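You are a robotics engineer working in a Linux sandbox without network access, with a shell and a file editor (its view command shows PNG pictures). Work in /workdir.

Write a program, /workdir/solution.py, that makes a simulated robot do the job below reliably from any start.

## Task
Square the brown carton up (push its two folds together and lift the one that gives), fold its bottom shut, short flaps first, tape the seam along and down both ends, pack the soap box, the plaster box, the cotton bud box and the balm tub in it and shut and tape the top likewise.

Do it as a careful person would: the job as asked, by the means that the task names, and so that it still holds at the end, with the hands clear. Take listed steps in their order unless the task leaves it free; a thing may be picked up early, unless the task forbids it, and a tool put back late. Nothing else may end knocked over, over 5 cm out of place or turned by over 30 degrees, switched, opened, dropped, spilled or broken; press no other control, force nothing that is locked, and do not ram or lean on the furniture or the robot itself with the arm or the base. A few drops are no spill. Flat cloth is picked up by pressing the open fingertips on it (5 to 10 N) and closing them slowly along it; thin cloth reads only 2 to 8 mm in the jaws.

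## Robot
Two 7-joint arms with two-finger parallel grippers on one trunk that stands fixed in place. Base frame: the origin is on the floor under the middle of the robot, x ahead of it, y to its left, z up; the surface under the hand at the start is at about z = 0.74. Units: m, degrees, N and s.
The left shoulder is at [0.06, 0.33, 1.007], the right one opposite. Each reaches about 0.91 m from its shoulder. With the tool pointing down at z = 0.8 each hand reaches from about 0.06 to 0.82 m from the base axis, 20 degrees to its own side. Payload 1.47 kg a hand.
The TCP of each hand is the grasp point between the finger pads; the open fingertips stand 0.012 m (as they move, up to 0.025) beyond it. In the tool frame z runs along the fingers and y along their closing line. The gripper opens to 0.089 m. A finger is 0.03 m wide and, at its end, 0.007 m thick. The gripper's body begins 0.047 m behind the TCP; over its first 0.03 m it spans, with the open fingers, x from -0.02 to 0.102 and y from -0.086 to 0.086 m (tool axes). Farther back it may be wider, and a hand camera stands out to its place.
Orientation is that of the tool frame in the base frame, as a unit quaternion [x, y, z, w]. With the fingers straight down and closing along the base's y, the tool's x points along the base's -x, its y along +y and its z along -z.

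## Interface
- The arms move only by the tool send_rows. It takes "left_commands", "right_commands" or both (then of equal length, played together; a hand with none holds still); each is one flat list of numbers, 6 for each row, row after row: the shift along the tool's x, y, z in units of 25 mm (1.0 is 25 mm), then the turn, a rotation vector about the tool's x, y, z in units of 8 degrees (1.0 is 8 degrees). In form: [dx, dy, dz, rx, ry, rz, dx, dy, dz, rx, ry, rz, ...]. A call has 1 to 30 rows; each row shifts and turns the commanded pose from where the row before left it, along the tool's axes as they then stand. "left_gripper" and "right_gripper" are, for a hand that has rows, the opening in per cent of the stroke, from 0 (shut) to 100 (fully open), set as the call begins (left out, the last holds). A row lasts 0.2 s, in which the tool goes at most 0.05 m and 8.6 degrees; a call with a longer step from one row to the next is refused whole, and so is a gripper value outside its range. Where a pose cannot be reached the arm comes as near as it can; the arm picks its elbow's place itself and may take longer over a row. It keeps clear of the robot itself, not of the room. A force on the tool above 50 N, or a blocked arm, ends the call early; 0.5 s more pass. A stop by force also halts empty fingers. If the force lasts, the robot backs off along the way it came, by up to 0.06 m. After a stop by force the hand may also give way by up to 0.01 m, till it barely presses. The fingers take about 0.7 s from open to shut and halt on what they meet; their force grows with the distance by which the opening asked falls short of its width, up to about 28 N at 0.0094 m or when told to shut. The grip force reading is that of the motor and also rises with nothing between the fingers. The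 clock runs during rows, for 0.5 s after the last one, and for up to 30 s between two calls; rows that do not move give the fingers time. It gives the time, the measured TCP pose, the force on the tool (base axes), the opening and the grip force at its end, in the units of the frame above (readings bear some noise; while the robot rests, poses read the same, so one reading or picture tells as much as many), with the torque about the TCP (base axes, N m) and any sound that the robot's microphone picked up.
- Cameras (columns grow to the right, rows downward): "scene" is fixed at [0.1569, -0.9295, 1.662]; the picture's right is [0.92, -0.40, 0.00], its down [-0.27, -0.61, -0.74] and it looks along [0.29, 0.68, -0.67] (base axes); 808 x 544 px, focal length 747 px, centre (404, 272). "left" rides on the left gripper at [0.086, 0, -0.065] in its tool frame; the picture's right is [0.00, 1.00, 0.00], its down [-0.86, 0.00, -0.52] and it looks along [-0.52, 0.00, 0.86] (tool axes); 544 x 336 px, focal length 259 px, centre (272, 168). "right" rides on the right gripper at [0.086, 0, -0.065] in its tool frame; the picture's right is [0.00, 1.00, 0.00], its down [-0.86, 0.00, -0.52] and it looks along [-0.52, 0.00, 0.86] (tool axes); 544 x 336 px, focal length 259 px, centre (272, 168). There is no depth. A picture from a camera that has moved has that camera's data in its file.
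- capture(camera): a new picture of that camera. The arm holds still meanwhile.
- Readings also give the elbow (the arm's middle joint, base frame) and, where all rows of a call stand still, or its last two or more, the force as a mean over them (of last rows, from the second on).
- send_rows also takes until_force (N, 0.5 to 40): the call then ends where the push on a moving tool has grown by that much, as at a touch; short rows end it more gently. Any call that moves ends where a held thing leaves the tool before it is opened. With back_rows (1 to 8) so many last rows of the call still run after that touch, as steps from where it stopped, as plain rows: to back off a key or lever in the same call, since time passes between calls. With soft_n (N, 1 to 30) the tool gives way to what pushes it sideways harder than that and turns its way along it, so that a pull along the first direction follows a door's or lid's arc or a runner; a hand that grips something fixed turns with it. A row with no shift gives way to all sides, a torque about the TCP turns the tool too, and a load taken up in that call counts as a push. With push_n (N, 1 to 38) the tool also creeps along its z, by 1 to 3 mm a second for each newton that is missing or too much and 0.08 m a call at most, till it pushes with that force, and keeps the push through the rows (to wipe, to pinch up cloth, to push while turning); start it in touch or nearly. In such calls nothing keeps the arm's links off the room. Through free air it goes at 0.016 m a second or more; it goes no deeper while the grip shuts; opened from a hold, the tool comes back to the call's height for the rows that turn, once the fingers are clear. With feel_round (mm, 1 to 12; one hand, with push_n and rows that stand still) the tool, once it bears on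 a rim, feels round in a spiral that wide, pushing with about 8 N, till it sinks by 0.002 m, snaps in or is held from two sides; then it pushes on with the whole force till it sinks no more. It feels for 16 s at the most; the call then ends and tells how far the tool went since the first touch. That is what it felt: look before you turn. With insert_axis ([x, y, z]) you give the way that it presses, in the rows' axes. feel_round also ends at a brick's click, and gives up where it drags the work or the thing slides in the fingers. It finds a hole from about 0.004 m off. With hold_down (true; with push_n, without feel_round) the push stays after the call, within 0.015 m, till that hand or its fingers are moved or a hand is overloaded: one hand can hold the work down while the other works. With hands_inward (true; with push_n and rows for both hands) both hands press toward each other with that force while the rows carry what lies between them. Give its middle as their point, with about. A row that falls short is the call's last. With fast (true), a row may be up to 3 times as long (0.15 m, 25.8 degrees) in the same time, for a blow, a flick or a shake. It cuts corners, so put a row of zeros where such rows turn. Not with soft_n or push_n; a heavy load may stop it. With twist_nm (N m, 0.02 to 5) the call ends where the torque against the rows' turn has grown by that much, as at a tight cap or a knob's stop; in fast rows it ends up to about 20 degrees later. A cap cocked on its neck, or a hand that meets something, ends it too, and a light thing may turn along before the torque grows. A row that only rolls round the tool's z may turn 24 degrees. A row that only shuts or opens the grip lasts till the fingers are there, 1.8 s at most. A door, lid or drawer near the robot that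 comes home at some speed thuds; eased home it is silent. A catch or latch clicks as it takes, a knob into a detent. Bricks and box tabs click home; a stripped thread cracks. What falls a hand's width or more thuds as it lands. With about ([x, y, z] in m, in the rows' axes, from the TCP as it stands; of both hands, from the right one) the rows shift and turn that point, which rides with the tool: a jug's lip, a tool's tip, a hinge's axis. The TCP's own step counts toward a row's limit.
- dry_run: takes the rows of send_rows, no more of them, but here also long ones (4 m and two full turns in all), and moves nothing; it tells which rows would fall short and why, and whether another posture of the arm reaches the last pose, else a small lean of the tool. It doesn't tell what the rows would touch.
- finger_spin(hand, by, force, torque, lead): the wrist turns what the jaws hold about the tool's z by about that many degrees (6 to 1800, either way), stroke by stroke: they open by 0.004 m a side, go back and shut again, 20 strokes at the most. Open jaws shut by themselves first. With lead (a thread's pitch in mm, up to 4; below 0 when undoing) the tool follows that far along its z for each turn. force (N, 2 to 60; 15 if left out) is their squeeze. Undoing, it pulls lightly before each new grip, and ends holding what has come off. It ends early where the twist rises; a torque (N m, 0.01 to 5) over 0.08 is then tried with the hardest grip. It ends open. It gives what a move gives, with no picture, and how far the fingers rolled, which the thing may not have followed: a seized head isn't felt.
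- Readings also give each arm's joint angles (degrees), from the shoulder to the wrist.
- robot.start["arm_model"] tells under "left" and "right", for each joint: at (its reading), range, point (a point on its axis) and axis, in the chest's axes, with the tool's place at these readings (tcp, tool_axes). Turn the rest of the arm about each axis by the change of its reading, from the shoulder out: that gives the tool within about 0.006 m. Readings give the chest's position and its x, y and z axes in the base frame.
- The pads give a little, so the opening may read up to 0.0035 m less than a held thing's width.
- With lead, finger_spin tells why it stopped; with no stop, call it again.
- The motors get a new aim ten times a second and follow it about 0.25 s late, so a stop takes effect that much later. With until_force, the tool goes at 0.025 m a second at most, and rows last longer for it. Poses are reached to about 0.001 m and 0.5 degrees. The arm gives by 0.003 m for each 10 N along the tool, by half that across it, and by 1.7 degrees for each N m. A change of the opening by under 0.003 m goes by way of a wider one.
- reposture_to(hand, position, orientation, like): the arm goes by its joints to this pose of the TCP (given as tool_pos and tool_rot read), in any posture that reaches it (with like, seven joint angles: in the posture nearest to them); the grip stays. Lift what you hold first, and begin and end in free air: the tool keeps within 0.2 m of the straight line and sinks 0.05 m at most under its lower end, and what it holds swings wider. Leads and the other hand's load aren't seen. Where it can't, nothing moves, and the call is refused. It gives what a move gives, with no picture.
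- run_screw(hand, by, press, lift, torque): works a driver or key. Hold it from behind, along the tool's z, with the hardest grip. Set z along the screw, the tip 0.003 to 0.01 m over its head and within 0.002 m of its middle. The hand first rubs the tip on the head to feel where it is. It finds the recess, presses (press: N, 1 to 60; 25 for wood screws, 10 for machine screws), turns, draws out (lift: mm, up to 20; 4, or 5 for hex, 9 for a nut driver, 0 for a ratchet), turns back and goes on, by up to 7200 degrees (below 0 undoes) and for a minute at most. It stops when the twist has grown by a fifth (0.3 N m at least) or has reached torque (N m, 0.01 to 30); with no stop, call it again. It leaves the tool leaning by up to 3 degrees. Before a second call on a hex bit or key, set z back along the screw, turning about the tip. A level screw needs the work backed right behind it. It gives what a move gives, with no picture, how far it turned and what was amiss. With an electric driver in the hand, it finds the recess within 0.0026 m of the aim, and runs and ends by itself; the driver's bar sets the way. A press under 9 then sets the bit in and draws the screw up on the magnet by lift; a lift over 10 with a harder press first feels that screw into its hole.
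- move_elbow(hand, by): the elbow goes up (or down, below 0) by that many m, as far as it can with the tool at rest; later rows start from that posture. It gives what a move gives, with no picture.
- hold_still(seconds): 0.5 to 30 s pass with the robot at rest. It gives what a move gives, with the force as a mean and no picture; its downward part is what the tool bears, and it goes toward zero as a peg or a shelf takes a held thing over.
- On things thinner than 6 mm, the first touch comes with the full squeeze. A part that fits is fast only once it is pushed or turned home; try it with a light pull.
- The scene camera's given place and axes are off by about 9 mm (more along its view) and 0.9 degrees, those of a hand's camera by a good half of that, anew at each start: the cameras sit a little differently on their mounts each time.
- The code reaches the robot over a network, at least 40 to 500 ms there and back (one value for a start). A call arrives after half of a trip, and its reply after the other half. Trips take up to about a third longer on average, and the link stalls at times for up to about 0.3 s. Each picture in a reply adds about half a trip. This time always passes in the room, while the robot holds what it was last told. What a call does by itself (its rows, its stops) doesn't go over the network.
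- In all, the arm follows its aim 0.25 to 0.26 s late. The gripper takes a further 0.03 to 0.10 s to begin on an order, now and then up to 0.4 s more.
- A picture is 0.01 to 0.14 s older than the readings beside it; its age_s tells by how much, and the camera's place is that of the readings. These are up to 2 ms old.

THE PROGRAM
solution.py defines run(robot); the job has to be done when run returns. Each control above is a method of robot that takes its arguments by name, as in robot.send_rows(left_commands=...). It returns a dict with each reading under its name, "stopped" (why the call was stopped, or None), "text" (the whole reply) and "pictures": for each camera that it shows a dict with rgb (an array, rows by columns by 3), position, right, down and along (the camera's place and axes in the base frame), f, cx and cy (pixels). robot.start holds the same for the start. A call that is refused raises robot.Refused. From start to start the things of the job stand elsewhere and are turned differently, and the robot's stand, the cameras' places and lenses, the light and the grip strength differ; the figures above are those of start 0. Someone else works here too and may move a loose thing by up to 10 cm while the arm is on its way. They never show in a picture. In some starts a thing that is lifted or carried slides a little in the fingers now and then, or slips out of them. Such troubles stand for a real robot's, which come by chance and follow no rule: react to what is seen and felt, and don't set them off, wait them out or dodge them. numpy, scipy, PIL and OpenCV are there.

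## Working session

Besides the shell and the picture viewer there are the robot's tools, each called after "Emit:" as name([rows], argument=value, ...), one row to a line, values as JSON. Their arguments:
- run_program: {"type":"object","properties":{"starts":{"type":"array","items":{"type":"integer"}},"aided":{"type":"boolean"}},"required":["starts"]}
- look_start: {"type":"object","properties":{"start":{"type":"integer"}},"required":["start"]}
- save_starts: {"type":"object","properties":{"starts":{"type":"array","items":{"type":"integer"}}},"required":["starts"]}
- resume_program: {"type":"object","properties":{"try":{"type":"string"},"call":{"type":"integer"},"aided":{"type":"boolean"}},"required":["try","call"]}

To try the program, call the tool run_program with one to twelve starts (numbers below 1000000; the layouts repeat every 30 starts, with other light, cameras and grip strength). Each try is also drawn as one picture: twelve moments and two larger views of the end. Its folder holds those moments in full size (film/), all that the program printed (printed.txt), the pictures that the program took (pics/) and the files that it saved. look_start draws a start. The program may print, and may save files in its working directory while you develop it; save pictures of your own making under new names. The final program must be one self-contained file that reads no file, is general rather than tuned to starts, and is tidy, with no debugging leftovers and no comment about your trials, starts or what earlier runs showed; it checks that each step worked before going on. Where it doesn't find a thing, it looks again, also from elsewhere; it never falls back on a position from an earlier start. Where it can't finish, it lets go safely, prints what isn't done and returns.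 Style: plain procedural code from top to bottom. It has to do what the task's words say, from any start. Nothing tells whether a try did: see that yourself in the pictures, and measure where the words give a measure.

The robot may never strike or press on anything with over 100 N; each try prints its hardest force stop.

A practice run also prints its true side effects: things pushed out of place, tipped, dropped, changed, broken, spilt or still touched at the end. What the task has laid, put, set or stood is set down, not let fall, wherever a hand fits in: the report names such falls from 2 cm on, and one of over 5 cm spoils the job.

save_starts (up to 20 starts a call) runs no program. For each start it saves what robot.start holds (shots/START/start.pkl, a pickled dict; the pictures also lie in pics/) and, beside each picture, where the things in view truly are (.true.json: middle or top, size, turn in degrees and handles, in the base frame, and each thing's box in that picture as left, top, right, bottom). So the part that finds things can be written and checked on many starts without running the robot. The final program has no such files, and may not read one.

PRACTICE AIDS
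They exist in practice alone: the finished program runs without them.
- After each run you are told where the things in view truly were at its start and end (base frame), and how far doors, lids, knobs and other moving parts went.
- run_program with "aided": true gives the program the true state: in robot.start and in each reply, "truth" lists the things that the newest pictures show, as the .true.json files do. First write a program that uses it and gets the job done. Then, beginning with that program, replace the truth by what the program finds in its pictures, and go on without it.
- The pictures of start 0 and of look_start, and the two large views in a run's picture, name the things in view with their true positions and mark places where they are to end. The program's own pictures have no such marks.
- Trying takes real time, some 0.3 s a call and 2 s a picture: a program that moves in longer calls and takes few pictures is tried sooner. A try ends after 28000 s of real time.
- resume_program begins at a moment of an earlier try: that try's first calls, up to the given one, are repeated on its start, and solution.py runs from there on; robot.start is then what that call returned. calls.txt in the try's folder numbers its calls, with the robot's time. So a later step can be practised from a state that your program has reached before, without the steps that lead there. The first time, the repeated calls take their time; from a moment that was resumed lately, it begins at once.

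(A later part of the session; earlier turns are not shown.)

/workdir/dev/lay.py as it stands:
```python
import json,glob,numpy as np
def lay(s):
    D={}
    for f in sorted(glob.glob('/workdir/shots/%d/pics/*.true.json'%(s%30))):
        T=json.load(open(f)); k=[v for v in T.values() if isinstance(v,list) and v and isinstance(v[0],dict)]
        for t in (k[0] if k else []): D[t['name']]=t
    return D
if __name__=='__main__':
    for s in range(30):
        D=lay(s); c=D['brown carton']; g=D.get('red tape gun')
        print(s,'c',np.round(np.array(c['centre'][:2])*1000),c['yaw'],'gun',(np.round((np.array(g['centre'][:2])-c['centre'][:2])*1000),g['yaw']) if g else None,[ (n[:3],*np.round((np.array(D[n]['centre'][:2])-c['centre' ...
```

```bash
cd /workdir && cat dev/fake.py; sed -n 1,40p dev/clr.py; python dev/lay.py | head -32
```

```text
# fake.py cx cy [thr]: run the steps on a kinematic stand-in, print reach and clearance trouble
import sys,traceback; sys.path.insert(0,'/workdir/dev')
import kin as K, numpy as np
from scipy.spatial.transform import Rotation as Rot
A=np.array
G={'__name__':'sol'}; exec(compile(open('/workdir/src/a_base.py').read(),'a','exec'),G); exec(compile(open('/workdir/src/c_steps.py').read(),'c','exec'),G)
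class Fake:
    class Refused(Exception): pass
    def __init__(s,c,thr):
        s.start=dict(K._d); s.q={h:A(K._d[h+'_joint angles']) for h in ('left','right')}; s.w={h:.089 for h in s.q}
        s.cmd={h:(A(K._d[h+'_tool_pos']),Rot.from_quat(K._d[h+'_tool_rot']).as_matrix()) for h in s.q}
        s.obs={k:v for k,v in K.room(c).items() if k in('cab','basket','shelf','leaflet','stand')}; s.thr=thr; s.bad={}; s.t=0; s.calls=0
    def where(s):
        fr=[f for f in traceback.extract_stack() if f.filename=='c' and f.name not in('run','<lambda>','shut_and_tape','attempt')]
        return '>'.join('%s:%d'%(f.name,f.lineno) for f in fr[:1])+' '+G['S'].get('box',{}).get('stance','')[:2]
    def check(s,hands):
        m={}
        for h in hands:
            for n,d in K.clear(h,s.q[h],s.w[h],s.obs).items(): m[h[0]+n]=d*1000-s.thr
            mg=K.margin([s.q[h]]); m[h[0]+'J%d'%(mg.argmin()+1)]=mg.min()-6
            m[h[0]+'sing']=K.smin(h,s.q[h])*1000-45
        m['arms']=K.between(s.q['left'],s.q['right'],s.w['left'],s.w['right'])*1000-s.thr
        for n,d in m.items():
            if d<0: b=s.bad.setdefault(s.where(),{}); b[n]=min(b.get(n,99),int(d+(6 if 'J' in n else 45 if 'sing' in n else s.thr)))
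    def reply(s,text=''):
        r={'stopped':None,'text':text}; s.calls+=1
        for h,side in (('left',1),('right',-1)):
            r.update({h+'_tool_pos':s.cmd[h][0],h+'_tool_rot':Rot.from_matrix(s.cmd[h][1]).as_quat(),h+'_joint angles':s.q[h],h+'_moment':np.zeros(3),
                      h+'_width':max(s.w[h],.022) if h=='right' else s.w[h]+.006,h+'_contact_force':A([0,12*side,12.])})
        return r
    def send_rows(s,**kw):
        hands=[h for h in s.q if h+'_commands' in kw]; rows={h:np.reshape(kw[h+'_commands'],(-1,6)) for h in hands}
        for h in hands:
            if h+'_gripper' in kw: s.w[h]=kw[h+'_gripper']*.00089
            assert len(rows[h])<=30 and np.linalg.norm(rows[h][:,:3],axis=1).max()<=2 and np.linalg.norm(rows[h][:,3:],axis=1).max()<=1.07,s.where()
        n=len(rows[hands[0]]); s.t+=.2*n+.5
        for i in range(n):
            for h in hands:
                p,R=s.cmd[h]; r=rows[h][i]; s.cmd[h]=(p+R@r[:3]*.025,R@Rot.from_rotvec(np.radians(r[3:]*8)).as_matrix())
                s.q[h]=K.track(h,s.q[h],[s.cmd[h]],1)[-1]
                e=np.linalg.norm(K.fk(h,s.q[h])[0]-s.cmd[h][0])
                if e>.004: s.bad.setdefault(s.where(),{})[h[0]+'REACH']=int(e*1000)
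            if i%2 or i==n-1: s.check(hands)
        return s.reply()
    def reposture_to(s,hand,position,orientation,like):
        s.cmd[hand]=(A(position),Rot.from_quat(orientation).as_matrix()); q0=s.q[hand]; q1=K.ik(hand,s.cmd[hand],like)[0]; s.t+=3
        for k in np.linspace(0,1,7)[1:]:
            s.q[hand]=q0+(q1-q0)*k; s.check([hand])
            z=K.hand_sph(K.fk(hand,s.q[hand]),s.w[hand]); z=(z[:,2]-z[:,3]).min()
            if z<.9: b=s.bad.setdefault(s.where(),{}); b[hand[0]+'lowswing']=min(b.get(hand[0]+'lowswing',9999),int(z*1000))
        return s.reply()
    def hold_still(s,seconds): s.t+=seconds; return s.reply()
def setup(c,goods=None,gun=(.06,-.41,5)):
    S=G['S']; X,Y,Z=np.eye(3); turn=G['turn']
    def see_carton(hands=None,*a,**k): return S['box']
    def see_flat(*a):
        S['box']=dict(mid=A([c[0],c[1]-.075,.745]),u=Y,v=X,angle=2.,stance='lying',short=(0,0),long=(0,0)); return S['box']
    def see_held(*a,**k):
        tau=88; Gm=np.column_stack([[K.cd(tau),0,K.sd(tau)],[0,-1,0],[K.sd(tau),0,-K.cd(tau)]]); S['held']=(A([0,0,.0245])-Gm@G['GUN_GRIP'],Gm)
    def see_good(name,guess=None):
        i=list(G['GOODS']).index(name); o,yaw=goods or ((.015,.265),-90)
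        return A([c[0]+o[0],c[1]+o[1],.76])+turn(Z,yaw+90)@[(-.06,.06)[i>1],(.045,-.045)[i%2],0],turn(Z,yaw)@Y
    last={}
    def roller_state(box,lean):
        p,R=S['right']; at=p+R@(S['held'][0]+S['held'][1]@G['ROLLER'])-box['mid']; s=-at@box['u']; h=at[2]-G['HALF_H']
        a=last.get('a',0); f=last.get('f',0)
        if a==0 and h>-.002: a=25
        if a==90 and s>.118: f=0
        return dict(s=s,height=h,aside=0,lean=lean,angle=a,force=f*(K.sd(a)*Z+K.cd(a)*box['u']))
    roll=G['roll']
    def froll(box,state,by,angle,push,lean=None):
        last.update(a=angle,f=push); return roll(box,state,by,angle,push,lean)
    def seam():
        last.clear(); seam0()
    seam0=G['tape_seam']
    G.update(see_carton=see_carton,see_flat_carton=see_flat,see_held_gun=see_held,see_good=see_good,see_packed=lambda *a:True,roller_state=roller_state,roll=froll,tape_seam=seam,
             see_gun=lambda *a,**k:(A([c[0]+gun[0],c[1]+gun[1],.769]),turn(Z,gun[2])))
if __name__=='__main__':
    c=(float(sys.argv[1]),float(sys.argv[2])); setup(c); r=Fake(c,float(sys.argv[3]) if len(sys.argv)>3 else 15)
    try: G['run'](r)
    except Exception: print(traceback.format_exc()[-600:])
    print(c,'time %.0f calls %d'%(r.t,r.calls))
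    for k,v in r.bad.items(): print('  ',k,' '.join('%s=%d'%x for x in v.items()))
# clr.py try cx cy [thr]: clearances of the arms along a recorded run
import sys; sys.path.insert(0,'/workdir/dev')
from kin import *; from rec import load
def walk(tr):
    L=load(tr); prev=L[0]
    for i,(name,kw,rep,fr,keep) in enumerate(L[1:],1):
        if name=='capture' or isinstance(rep,tuple): continue
        Q={}
        for h in ('left','right'):
            q0=A(prev[h+'_joint angles']); q1=A(rep[h+'_joint angles'])
            if name=='send_rows' and h+'_commands' in kw and np.abs(q1-q0).max()>8 and not rep['stopped']:
                p,R=fk(h,q0); path=[]
                for r in np.reshape(kw[h+'_commands'],(-1,6)):
                    p=p+R@r[:3]*.025; R=R@Rot.from_rotvec(np.radians(r[3:]*8)).as_matrix(); path.append((p,R))
                qs=A(track(h,q0,path,1)); qs=qs+np.linspace(0,1,len(qs)+1)[1:,None]*(q1-qs[-1]); qs=np.vstack([q0,qs])
                Q[h]=[qs[int(round(k*(len(qs)-1)))] for k in np.linspace(0,1,7)[1:]]
            else: Q[h]=[q0+(q1-q0)*k for k in np.linspace(0,1,7)[1:]]
        yield i,fr,Q,rep,max(np.abs(A(prev[h+'_joint angles'])-rep[h+'_joint angles']).max() for h in Q)
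        prev=rep
if __name__=='__main__':
    c=(float(sys.argv[2]),float(sys.argv[3])); thr=float(sys.argv[4]) if len(sys.argv)>4 else .02
    obs={k:v for k,v in room(c).items() if k in('cab','basket','shelf','leaflet','stand')}
    for i,fr,Q,rep,mv in walk(sys.argv[1]):
        if mv<3: continue
        m={}
        for k in range(6) if mv>8 else [5]:
            for h in Q:
                for n,d in clear(h,Q[h][k],rep[h+'_width'],obs).items(): m[h[0]+n]=min(m.get(h[0]+n,9),d)
            m['arms']=min(m.get('arms',9),between(Q['left'][k],Q['right'][k],rep['left_width'],rep['right_width']))
        bad={n:int(d*1000) for n,d in m.items() if d<thr}
        if bad: print('#%d'%i,'>'.join(f[0] for f in fr[-2:]),bad)
0 c [421.  -5.] -90.0 gun None [('soa', -47, 310), ('bal', 75, 220)] -90.0
1 c [371. -55.] -90.0 gun None [('soa', 183, 326), ('bal', 71, 428)] 85.0
2 c [421. -55.] -90.0 gun None [('soa', 20, 335), ('bal', -38, 476)] 59.0
3 c [371. -55.] -90.0 gun None [('soa', 57, 411), ('bal', 171, 312)] -95.0
4 c [571. -55.] -90.0 gun None [('soa', -49, 316), ('bal', 71, 224)] -91.0
5 c [571.  -5.] -90.0 gun None [('soa', -47, 310), ('bal', 75, 220)] -90.0
6 c [471. -55.] -90.0 gun None [('soa', -47, 310), ('bal', 75, 220)] -90.0
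7 c [521. -55.] -90.0 gun None [('soa', -47, 310), ('bal', 75, 220)] -90.0
8 c [421. -55.] -90.0 gun None [('soa', -47, 310), ('bal', 75, 220)] -90.0
9 c [521. -55.] -90.0 gun None [('soa', 55, 473), ('bal', 102, 329)] -125.0
10 c [371.  -5.] -90.0 gun None [('soa', -67, 434), ('bal', 57, 346)] -89.0
11 c [521. -55.] -90.0 gun None [('soa', -47, 310), ('bal', 75, 220)] -90.0
12 c [471.  -5.] -90.0 gun None [('soa', -47, 310), ('bal', 75, 220)] -90.0
13 c [571. -55.] -90.0 gun None [('soa', -47, 310), ('bal', 75, 220)] -90.0
14 c [471. -55.] -90.0 gun None [('soa', -47, 310), ('bal', 75, 220)] -90.0
15 c [471. -55.] -90.0 gun None [('soa', -47, 310), ('bal', 75, 220)] -90.0
16 c [471. -55.] -90.0 gun None [('soa', -47, 310), ('bal', 75, 220)] -90.0
17 c [471.  45.] -90.0 gun None [('soa', -47, 310), ('bal', 75, 220)] -90.0
18 c [421. -55.] -90.0 gun None [('soa', -47, 310), ('bal', 75, 220)] -90.0
19 c [421. -55.] -90.0 gun None [('soa', -47, 310), ('bal', 75, 220)] -90.0
20 c [571. -55.] -90.0 gun (array([  10., -413.]), 6.0) [('soa', 10, 320), ('bal', 93, 447)] 3.0
21 c [471. -55.] -90.0 gun None [('soa', -53, 317), ('bal', 73, 232)] -88.0
22 c [571.  45.] -90.0 gun None [('soa', -47, 310), ('bal', 75, 220)] -90.0
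23 c [568.  -4.] -89.0 gun None [('soa', 183, 349), ('bal', 48, 418)] 99.0
24 c [471. -55.] -90.0 gun None [('soa', 211, 308), ('bal', 91, 400)] 89.0
25 c [471. -55.] -90.0 gun None [('soa', 23, 308), ('bal', -98, 400)] 89.0
26 c [371. -55.] -90.0 gun None [('soa', -49, 441), ('bal', 58, 335)] -98.0Traceback (most recent call last):
  File "/workdir/dev/lay.py", line 10, in <module>
    D=lay(s); c=D['brown carton']; g=D.get('red tape gun')
                ~^^^^^^^^^^^^^^^^
KeyError: 'brown carton'
```

```bash
cd /workdir; wc -l src/*.py; cat src/a_base.py
```

```text
  276 src/a_base.py
  253 src/b_see.py
   42 src/b_truth.py
  443 src/c_steps.py
 1014 total
"""Square a flat carton, shut and tape its bottom, pack four goods in it, shut and tape its top.

Lengths are in metres and angles in degrees. A pose is (position, 3 x 3 axes) of a TCP. A carton's
own level axes are u (along its length, to the left) and v (across it, away from the robot).
"""
import re
from itertools import product

import cv2
import numpy as np
from scipy.optimize import least_squares
from scipy.spatial.transform import Rotation

X, Y, Z = np.eye(3)
HANDS = ("left", "right")
SIDES = {"left": 1, "right": -1}
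TABLE = 0.74

# The gripper, in tool axes.
STROKE = 0.089
TIP = 0.0243
CAMERA_AT = np.array([0.086, 0.0, -0.065])
CAMERA_AXES = np.array([[0, -0.8565, -0.5163], [1, 0, 0], [0, -0.5163, 0.8565]])
# Wrist joint angles that pick an arm's posture.
CAMERA_FAR, CAMERA_OUT, CAMERA_UP, FROM_NEAR = (0, 70, 0), (20, 60, 90), (75, 55, -145), (-70, 20, 90)

# The carton: half its outer length, width and shut height, and the height of its middle by stance.
HALF_L, HALF_W, HALF_H, FLAP = 0.113, 0.0785, 0.0525, 0.075
STANCES = {"lying": 0, "bottom up": 90, "upright": -90}
MIDDLE = {"lying": 0.0785, "bottom up": 0.126, "upright": 0.0525}

# The tape gun, in its own axes: x from handle to nose, z up as it lies.
ROLLER, ROLLER_R = np.array([0.142, -0.0505, 0.0]), 0.012
GUN_HUB = np.array([0.0368, 0.0095, 0.0])
GUN_NOSE = np.array([0.152, -0.019, -0.029])
GUN_GRIP = np.array([-0.095, -0.017, -0.006])
# The ways that it can rest on the table: which way is up in its axes, and the height of its origin.
GUN_STANCES = {"flat": ((0, 0, 1), 0.029), "upside down": ((0, 0, -1), 0.028), "roll up": ((0.12, 0.99, 0), 0.045),
               "nose up": ((0.36, -0.93, 0), 0.0495), "handle up": ((-0.77, -0.64, 0), 0.088)}
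GUN_MASS_AT = np.array([0.035, 0.0, 0.0])

# The goods: width, length and height.
GOODS = {"soap box": (0.052, 0.082, 0.030), "plaster box": (0.050, 0.075, 0.026),
         "cotton bud box": (0.050, 0.085, 0.034), "balm tub": (0.052, 0.052, 0.033)}
TRAY_TOP = TABLE + 0.006

# Colours as a hue, its tolerance and the least saturation, in the plane of log(red / green) and log(blue / green).
COLOURS = {"card": (-47, 23, 0.16), "tape": (-52, 20, 0.3), "red": (0, 24, 0.3), "soap box": (-81, 11, 0.25),
           "plaster box": (0, 20, 0.3), "cotton bud box": (135, 28, 0.26), "balm tub": (-150, 28, 0.2)}

S = {}


class Trouble(Exception):
    """A step did not go as it should."""


# ---------------------------------------------------------------- geometry

def sin(a):
    return np.sin(np.radians(a))


def cos(a):
    return np.cos(np.radians(a))


def norm(v):
    return float(np.linalg.norm(v))


def unit(v):
    return np.asarray(v, float) / norm(v)


def turn(axis, angle):
    x, y, z = unit(axis)
    k = np.array([[0, -z, y], [z, 0, -x], [-y, x, 0]])
    return np.eye(3) + sin(angle) * k + (1 - cos(angle)) * k @ k


def rotvec(axes):
    return Rotation.from_matrix(axes).as_rotvec()


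def tool_axes(z, x):
    z = unit(z)
    x = unit(x - z * (x @ z))
    return np.column_stack([x, np.cross(z, x), z])


def tip_length(width):
    return float(np.interp(width, [0, 0.0127, 0.036, 0.0623, STROKE], [TIP, 0.0251, 0.0246, 0.0208, 0.0123]))


def place(point, axes, offset):
    """The pose that brings a point of the tool (offset) to a point in the room."""
    return point - axes @ np.asarray(offset, float), axes


def shifted(pose, by):
    return pose[0] + by, pose[1]


def camera_pose(target, along, distance, down):
    """The pose from which a hand's camera looks at the target, with its picture's down as given."""
    view = tool_axes(along, down)
    camera = np.column_stack([-view[:, 1], view[:, 0], view[:, 2]])
    return place(target - view[:, 2] * distance, Rotation.from_matrix(camera @ CAMERA_AXES.T).as_matrix(), CAMERA_AT)


# ---------------------------------------------------------------- arm model

def forward(hand, joints):
    """The TCP's position and axes, the Jacobian and the elbow at these joint angles."""
    model, chest = S["robot"].start["arm_model"][hand], np.array(S["robot"].start["chest position"])
    axes, shift, points, hinges = np.eye(3), np.zeros(3), [], []
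    for axis, point, rest, angle in zip(model["axis"], model["point"], model["at"], joints):
        point = chest + point
        points.append(axes @ point + shift)
        hinges.append(axes @ unit(axis))
        step = turn(axis, angle - rest)
        shift, axes = shift + axes @ (point - step @ point), axes @ step
    tcp, hinges = axes @ (chest + model["tcp"]) + shift, np.array(hinges)
    jacobian = np.vstack([np.cross(hinges, tcp - points).T, 0.3 * hinges.T])
    return tcp, Rotation.from_matrix(axes @ np.array(model["tool_axes"]).T).as_matrix(), jacobian, points[3]


def solve(hand, pose, joints):
    limits = np.array(S["robot"].start["arm_model"][hand]["range"])
    for _ in range(80):
        tcp, axes, jacobian, _ = forward(hand, joints)
        error = np.r_[pose[0] - tcp, 0.3 * rotvec(pose[1] @ axes.T)]
        if norm(error) < 2e-4:
            return joints
        step = jacobian.T @ np.linalg.solve(jacobian @ jacobian.T + 1e-4 * np.eye(6), error)
        joints = np.clip(joints + np.degrees(step * min(1, 0.3 / np.abs(step).max())), limits[:, 0] + 3, limits[:, 1] - 3)
    raise Trouble("a pose is out of the %s arm's reach" % hand)


def posture(hand, pose, wrist):
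    """Joint angles for a pose, with the wrist near the given angles and the elbow high."""
    limits = np.array(S["robot"].start["arm_model"][hand]["range"])

    def cost(q):
        return 0.02 * (((2 * q - limits.sum(1)) / (limits[:, 1] - limits[:, 0])) ** 8).sum() - forward(hand, q)[3][2]

    joints = solve(hand, pose, np.array([25, 15, 0, 120, *wrist], float))
    for _ in range(60):
        free = np.linalg.svd(forward(hand, joints)[2])[2][-1]
        slope = cost(joints + free) - cost(joints - free)
        if abs(slope) < 2e-5:
            break
        joints = solve(hand, pose, joints - free * np.clip(slope * 4000, -6, 6))
    return joints


# ---------------------------------------------------------------- moving

def reading(hand, name):
    return np.array(S["now"][hand + "_" + name], float)


def measured(hand):
    return reading(hand, "tool_pos"), Rotation.from_quat(reading(hand, "tool_rot")).as_matrix()


def between(a, b, count):
    spin = rotvec(a[1].T @ b[1])
    return [(a[0] + (b[0] - a[0]) * k, a[1] @ Rotation.from_rotvec(spin * k).as_matrix())
            for k in np.linspace(0, 1, count + 1)[1:]]


def commands(start, path):
    rows = []
    for a, b in zip([start] + path, path):
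        rows += [*(a[1].T @ (b[0] - a[0]) / 0.025), *(np.degrees(rotvec(a[1].T @ b[1])) / 8)]
    return [float(x) for x in rows]


def note(reply):
    S["now"] = reply
    for line in re.findall(r"heard:(.*)", reply["text"]):
        S["heard"] += re.findall(r"[a-z]+", line)


def play(paths, widths=None, **options):
    """Run the hands along their lists of poses. Returns False where a touch ended the move."""
    count = len(next(iter(paths.values())))
    while count:
        call = dict(options)
        before = {hand: measured(hand) for hand in HANDS}
        for hand, path in paths.items():
            call[hand + "_commands"] = commands(S[hand], path[:30])
            S[hand] = path[:30][-1]
            if widths and hand in widths:
                call[hand + "_gripper"] = float(np.clip(100 * widths[hand] / STROKE, 0, 100))
        note(S["robot"].send_rows(**call))
        stopped, short = S["now"]["stopped"], "out of reach" in S["now"]["text"]
        if stopped or short:
            for hand in HANDS:
                if hand in paths:
                    S[hand] = measured(hand)
                elif stopped and "measured one" in stopped:
                    # A stop also takes the push off a hand that stands still.
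                    note(S["robot"].send_rows(**{hand + "_commands": commands(before[hand], between(before[hand], S[hand], 2))}))
        for hand, least in list(S["holding"].items()):
            if reading(hand, "width") < least:
                del S["holding"][hand]
                raise Trouble("a thing slipped out of the %s hand" % hand)
        if short:
            raise Trouble("a pose is out of reach")
        if stopped and "as was asked" in stopped:
            return False
        if stopped and "left the tool" not in stopped:
            raise Trouble("the arm met something")
        if stopped:
            # Fingers that merely lift off a surface stop the call too: go on from where the hands are.
            row = int(re.search(r"row (\d+)", stopped).group(1)) - 1
            paths = {hand: between(S[hand], path[min(row, count - 1)], 3) + path[row + 1:] for hand, path in paths.items()}
        else:
            paths = {hand: path[30:] for hand, path in paths.items()}
        count = len(next(iter(paths.values())))
    return True


def go(targets, step=0.04, spin=8.0, rows=1, widths=None, **options):
    """Move the hands straight to their poses, by at most step and spin a row."""
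    for hand, (position, axes) in targets.items():
        rows = max(rows, norm(position - S[hand][0]) / step, np.degrees(norm(rotvec(S[hand][1].T @ axes))) / spin)
    return play({hand: between(S[hand], pose, int(np.ceil(rows))) for hand, pose in targets.items()}, widths, **options)


def sweep(poses_at, values, widths=None, **options):
    """Move through poses_at(value), one row for each value."""
    stations = [poses_at(value) for value in values]
    return play({hand: [poses[hand] for poses in stations] for hand in stations[0]}, widths, **options)


def span(a, b, step):
    return np.linspace(a, b, int(abs(b - a) / step) + 2)[1:]


def shift(hand, by, **options):
    return go({hand: shifted(S[hand], by)}, **options)


def grip(hand, width):
    go({hand: S[hand]}, rows=4, widths={hand: width})


def wait(seconds):
    note(S["robot"].hold_still(seconds=seconds))


def swing(hand, pose, wrist):
    """Take an empty hand through free air to a pose, in the posture that the wrist angles pick."""
    start, goal = reading(hand, "joint angles"), posture(hand, pose, wrist)
    for k in np.linspace(0, 1, int(np.abs(goal - start).max() / 70) + 2)[1:]:
        joints = start + (goal - start) * k
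        position, axes = pose if k == 1 else forward(hand, joints)[:2]
        note(S["robot"].reposture_to(hand=hand, position=position.tolist(), like=joints.tolist(),
                                     orientation=Rotation.from_matrix(axes).as_quat().tolist()))
        if S["now"]["stopped"]:
            S[hand] = measured(hand)
            raise Trouble("the arm met something")
        S[hand] = (position, axes)


def rise(hands=HANDS, height=1.0):
    """Lift the hands straight up to a height where they clear all things on the table."""
    low = {hand: shifted(S[hand], Z * (height - S[hand][0][2])) for hand in hands if S[hand][0][2] < height - 0.005}
    if low:
        go(low, step=0.03)
```

```bash
cd /workdir; cat src/b_see.py
```

```text
# ---------------------------------------------------------------- shapes
# A shape is a list of convex parts, each an array of its corners.

def slab(origin, *edges):
    return origin + np.array(list(product((0, 1), repeat=3))) @ np.array(edges)


def drum(middle, radius, half):
    ring = middle + radius * np.column_stack([cos(np.arange(0, 360, 15)), sin(np.arange(0, 360, 15)), np.zeros(24)])
    return np.vstack([ring - Z * half, ring + Z * half])


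def carton_shape(box):
    """The four walls, then the bottom's and the top's flaps, each in the order left, right, front, back."""
    u, angle = box["u"], box["angle"]
    roll = turn(u, STANCES[box["stance"]])
    up, back = roll @ box["v"], roll @ Z
    across, left = sin(angle) * back - cos(angle) * u, sin(angle) * u + cos(angle) * back
    walls = [(0.11 * u, 0.075 * across, left, 0.047), (-0.11 * u, 0.075 * across, -left, 0.047),
             (-0.075 * across, 0.11 * u, -back, 0.051), (0.075 * across, 0.11 * u, back, 0.051)]
    parts = [slab(box["mid"] + at - half - 0.0505 * up, 2 * half, 0.101 * up, 0.003 * out) for at, half, out, _ in walls]
    for end, flaps in ((-up, box["bottom"]), (up, box["top"])):
        for (at, half, out, hinge), fold in zip(walls, flaps):
            half, face = half - 0.004 * unit(half), cos(fold) * out + sin(fold) * end
            corner = box["mid"] + at + hinge * end + 0.0015 * (out - face) - half
            parts.append(slab(corner, 2 * half, FLAP * (cos(fold) * end - sin(fold) * out), 0.003 * face))
    return parts


def gun_shape(gun, names):
    """The named parts of the tape gun."""
    if "gun parts" not in S:
        handle = [slab([-0.1525, -0.0275, -0.0155] + 0.003 * (1 - e), *np.diag([0.129, 0.021, 0.031] - 0.006 * (1 - e))) for e in np.eye(3)]
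        S["gun parts"] = {"handle": np.vstack(handle), "roll": drum(GUN_HUB, 0.054, 0.025), "roller": drum(ROLLER, ROLLER_R, 0.028),
                          "hub": drum(GUN_HUB + 0.025 * Z, 0.0375, 0)}
    return [gun[0] + S["gun parts"][name] @ gun[1].T for name in names]


def good_shape(name, good):
    size = np.array(GOODS[name])
    part = drum(np.zeros(3), size[0] / 2, size[2] / 2) if name == "balm tub" else slab(-size / 2, *np.diag(size))
    return [good[0] + part @ good[1].T]


def nudge_pose(pose, by):
    return pose[0] + by[:3], Rotation.from_rotvec(np.radians(by[3:])).as_matrix() @ pose[1]


def upper_end(box):
    return "top" if box["stance"] == "upright" else "bottom"


def nudge_box(box, by):
    """The carton shifted and turned on the table, with its walls and upper flaps bent a little."""
    u, angle, end = turn(Z, by[2]) @ box["u"], box["angle"] + by[3] * sin(box["angle"]), upper_end(box)
    height = 0.004 + 0.075 * sin(angle) if box["stance"] == "lying" else MIDDLE[box["stance"]]
    mid = np.array([box["mid"][0] + by[0], box["mid"][1] + by[1], TABLE + height])
    return {**box, "mid": mid, "u": u, "v": np.cross(u, Z), "angle": angle, end: box[end] + by[4:8]}


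# ---------------------------------------------------------------- pictures

def photo(hand):
    """A view from a hand's camera: its place, and its colours against the white of the table."""
    picture = S["robot"].capture(camera=hand)["pictures"][hand]
    light = np.log(cv2.GaussianBlur(picture["rgb"].astype(np.float32), (0, 0), 0.7) + 4)
    tint, bright = light[..., ::2] - light[..., 1:2], light.mean(2)
    tint -= S["white"].setdefault(hand, np.median(tint[bright > np.percentile(bright, 60)], 0))
    shade = np.percentile(bright, 90) - bright
    return {"hand": hand, "position": np.array(picture["position"]), "axes": np.column_stack([picture["right"], picture["down"], picture["along"]]),
            "f": picture["f"], "centre": np.array([picture["cx"], picture["cy"]]) - 0.5, "tint": tint,
            "hue": np.degrees(np.arctan2(tint[..., 1], tint[..., 0])), "saturation": np.linalg.norm(tint, axis=2),
            "shade": shade, "black": (shade > 0.95) & (np.linalg.norm(tint, axis=2) < 0.2)}


def coloured(view, name):
    hue, tolerance, least = COLOURS[name]
    return (np.abs((view["hue"] - hue + 180) % 360 - 180) < tolerance) & (view["saturation"] > least)


def evidence(own, unknown=False):
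    """For each pixel: 1 where it has the thing's colour, -1 where it has not, 0 where something may hide the thing."""
    return np.where(own, 1, np.where(unknown, 0, -1)).astype(np.float32)


def camera(view):
    """A view's true place and axes, with the error of the camera's mount taken out."""
    offset, axes = nudge_pose((0, np.eye(3)), S["mount"][view["hand"]])
    return view["position"] + view["axes"] @ offset, view["axes"] @ axes


def project(view, points):
    position, axes = camera(view)
    local = (points - position) @ axes
    return view["centre"] + view["f"] * local[:, :2] / np.maximum(local[:, 2:], 0.02)


def blobs(view, mask, height):
    """Where the largest patches of a mask lie in the room, if they are at this height."""
    position, axes = camera(view)
    _, _, stats, middles = cv2.connectedComponentsWithStats(mask.astype(np.uint8))
    rays = [axes @ [*(middles[k] - view["centre"]) / view["f"], 1] for k in 1 + np.argsort(-stats[1:, 4])[:4] if stats[k, 4] > 25]
    return [position + ray * (height - position[2]) / ray[2] for ray in rays if ray[2] < -0.2]


def silhouette(view, parts):
    mask = np.zeros(view["hue"].shape, np.uint8)
    for pixels in np.split(project(view, np.vstack(parts)), np.cumsum([len(part) for part in parts[:-1]])):
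        cv2.fillConvexPoly(mask, cv2.convexHull(np.int32(16 * pixels)), 1, shift=4)
    return mask > 0


def outline(view, parts):
    """Points on a shape's outline in a view, as weights of the shape's corners, and the outline's normals there."""
    corners = np.vstack(parts)
    pixels, firsts = project(view, corners), np.cumsum([0] + [len(part) for part in parts])
    hulls = [a + cv2.convexHull(np.float32(pixels[a:b]), returnPoints=False)[:, 0] for a, b in zip(firsts, firsts[1:])]
    a, b = np.concatenate(hulls), np.concatenate([np.roll(hull, -1) for hull in hulls])
    length = np.linalg.norm(pixels[b] - pixels[a], axis=1) + 1e-9
    normals = (pixels[b] - pixels[a])[:, ::-1] * [1, -1] / length[:, None]
    counts = np.minimum(np.ceil(length / 5), 120).astype(int)
    edge = np.repeat(np.arange(len(a)), counts)
    share = np.concatenate([(np.arange(count) + 0.5) / count for count in counts])[:, None]
    weights = np.eye(len(corners))[a[edge]] * (1 - share) + np.eye(len(corners))[b[edge]] * share
    at = project(view, weights @ corners)
    keep = (length[edge] > 1.5) & np.all((at > 3) & (at < 2 * view["centre"] - 3), 1)
    for step in (0.3, 3.0):
        beyond = (at + step * normals[edge]) @ normals.T - (pixels[a] * normals).sum(1)
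        keep &= np.maximum.reduceat(beyond, np.cumsum([0] + [len(hull) for hull in hulls[:-1]]), axis=1).min(1) > 0
    return weights[keep], normals[edge][keep]


def edges(field, at, normals, reach):
    """How far along each normal the thing's colour ends (NaN: nowhere near), and whether the place is in plain sight."""
    steps = np.arange(-reach - 3, reach + 4)
    grid = np.float32(at[:, None] + steps[:, None] * normals[:, None])
    windows = np.lib.stride_tricks.sliding_window_view(cv2.remap(field, grid[..., 0], grid[..., 1], cv2.INTER_LINEAR), 7, 1)
    inside, outside = windows[..., :3].mean(2), windows[..., 4:].mean(2)
    score = np.where((inside > 0.6) & (outside < -0.6), inside - outside - 0.5 * np.abs(steps[3:-3]) / reach, 0)
    best, rows = score.argmax(1), np.arange(len(at))
    offsets = np.where(score[rows, best] > 0, steps[3:-3][best] + windows[rows, best, 1:6].sum(1) / 2, np.nan)
    return offsets, (windows[:, reach] != 0).all(1)


def fit(sights, nudge, guess, spread):
    """Nudge a guess, by about the spread, till its outlines lie on the edges that the pictures show.

    A sight is a view, the evidence in it and a function that gives the shape for a guess.
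    Returns the fitted guess and its merit: the points of the outline that agree, times their share of those in plain sight."""
    spread, moved = np.array(spread, float), np.zeros(len(spread))

    def misses(moved):
        state = nudge(guess, moved * spread)
        return np.concatenate([((project(view, weights @ np.vstack(shape(state))) - target) * normals).sum(1)
                               for view, shape, weights, normals, target in marks] + [np.zeros(0)])

    for reach in (24, 14, 8, 5, 4, 4):
        marks, plain, state = [], 0, nudge(guess, moved * spread)
        for view, field, shape in sights:
            weights, normals = outline(view, shape(state))
            if len(weights):
                at = project(view, weights @ np.vstack(shape(state)))
                offsets, visible = edges(field, at, normals, reach)
                found = np.isfinite(offsets)
                marks.append((view, shape, weights[found], normals[found], (at + offsets[:, None] * normals)[found]))
                plain += (found | visible).sum()
        miss, step = misses(moved), np.zeros(len(spread))
        slopes = np.column_stack([misses(moved + 0.01 * d) - miss for d in np.eye(len(spread))]) / 0.01
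        for _ in range(6):
            weighted = slopes.T / (reach ** 2 + 9 * (miss + slopes @ step) ** 2)
            step = -np.linalg.solve(weighted @ slopes + np.eye(len(spread)), weighted @ miss + moved)
        moved += step
    agree = int((np.abs(misses(moved)) < 2).sum())
    return nudge(guess, moved * spread), agree ** 2 / max(plain, 1)


def locate(sights, nudge, guesses, spread, least):
    """Fit the first guess and those that cover most of the thing's colour. Returns the best fit, or None where it does not convince."""
    if not guesses:
        return None
    ranked = sorted(guesses[1:], key=lambda guess: -sum(field[silhouette(view, shape(guess))].sum() for view, field, shape in sights))
    best = max((fit(sights, nudge, guess, spread) for guess in guesses[:1] + ranked[:5]), key=lambda result: result[1])
    found, merit = fit(sights, nudge, best[0], spread)
    S['q']=round(merit)
    return found if merit >= least else None


# ---------------------------------------------------------------- finding things

def carton_sights(views):
    return [(view, evidence(coloured(view, "card"), np.any([view["black"]] + [coloured(view, name) for name in GOODS], 0)), carton_shape)
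            for view in views]


def carton_in(views, boxes, reach=0.12):
    """The carton as one of the boxes, shifted by up to the reach."""
    steps = np.arange(-reach, reach + 0.001, 0.03)
    guesses = [nudge_box(box, np.r_[x, y, yaw, np.zeros(5)]) for box, x, y, yaw in product(boxes, steps, steps, (-25, 0, 25))]
    return locate(carton_sights(views), nudge_box, boxes + guesses, [0.02, 0.02, 10, 5, 4, 4, 4, 4], 42 * len(views))


def gun_in(view, guesses):
    """The tape gun near one of the guesses."""
    red, black = coloured(view, "red"), view["black"]
    sights = [(view, evidence(red, black), lambda gun: gun_shape(gun, ["handle", "hub"] if gun[1][2, 2] > 0.9 else ["handle"])),
              (view, evidence(red | coloured(view, "card"), black), lambda gun: gun_shape(gun, ["handle", "roll"]))]
    return locate(sights, nudge_pose, guesses, [0.02, 0.02, 0.002, 1.5, 1.5, 15], 50)


def gun_guesses(view):
    """All the ways that the gun could rest with its hub or handle on a red patch."""
    guesses = []
    for (up, height), part in product(GUN_STANCES.values(), (GUN_HUB, GUN_GRIP)):
        axes = tool_axes(up, X).T
        for spot, yaw in product(blobs(view, coloured(view, "red"), TABLE + height + axes[2] @ part), range(0, 360, 20)):
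            guesses.append((spot - turn(Z, yaw) @ axes @ part, turn(Z, yaw) @ axes))
    return guesses


def see_held_gun():
    """Find how the gun sits in the right hand's fingers."""
    view, hand = photo("right"), measured("right")
    red, tape, black = coloured(view, "red"), coloured(view, "tape"), view["black"]

    def held(seat):
        axes = turn(Z, seat[4]) @ turn(X, seat[5]) @ turn(Y, -seat[3]) @ np.diag([1.0, -1, -1])
        return seat[:3] - axes @ GUN_GRIP, axes

    def sight(field, *names):
        return view, field, lambda seat: gun_shape((hand[0] + hand[1] @ held(seat)[0], hand[1] @ held(seat)[1]), names)

    # The roll's face mirrors the room at this angle, so its rim is told by its shade and not by its colour.
    sights = [sight(evidence(red, black), "handle"), sight(evidence(tape, black | red), "roll"), sight(evidence(black, tape | red), "roller"),
              sight(evidence(tape | red | (view["shade"] > 0.45)), "handle", "roll")]
    guesses = [np.array([x, 0, z, tilt, 0, 0]) for x, z, tilt in product((-0.018, -0.008, 0.002), (0.015, 0.03, 0.045), range(72, 115, 4))]
    seat = locate(sights, np.add, guesses, [0.008, 0.001, 0.008, 5, 1, 0.7], 18)
    if seat is None:
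        raise Trouble("the tape gun does not hang in the fingers as it should")
    S["held"] = held(seat)


def good_in(view, name, floor):
    """One of the goods, resting on any of its faces at about the floor's height."""
    mask = cv2.morphologyEx(coloured(view, name).astype(np.uint8), cv2.MORPH_CLOSE, np.ones((3, 3)))
    for contour in cv2.findContours(mask, cv2.RETR_EXTERNAL, cv2.CHAIN_APPROX_SIMPLE)[0]:
        cv2.fillConvexPoly(mask, cv2.convexHull(contour), 1)
    own = (mask > 0) & ~view["black"]
    guesses = [(spot, turn(Z, yaw) @ axes) for axes in (np.eye(3), turn(Y, 90), turn(X, 90)) for yaw in range(0, 180, 20)
               for spot in blobs(view, own, floor + np.abs(axes[2]) @ GOODS[name] / 2)]
    sights = [(view, evidence(own, view["black"]), lambda good: good_shape(name, good))]
    return locate(sights, nudge_pose, guesses, [0.02, 0.02, 0.003, 1, 1, 15], 14)
```

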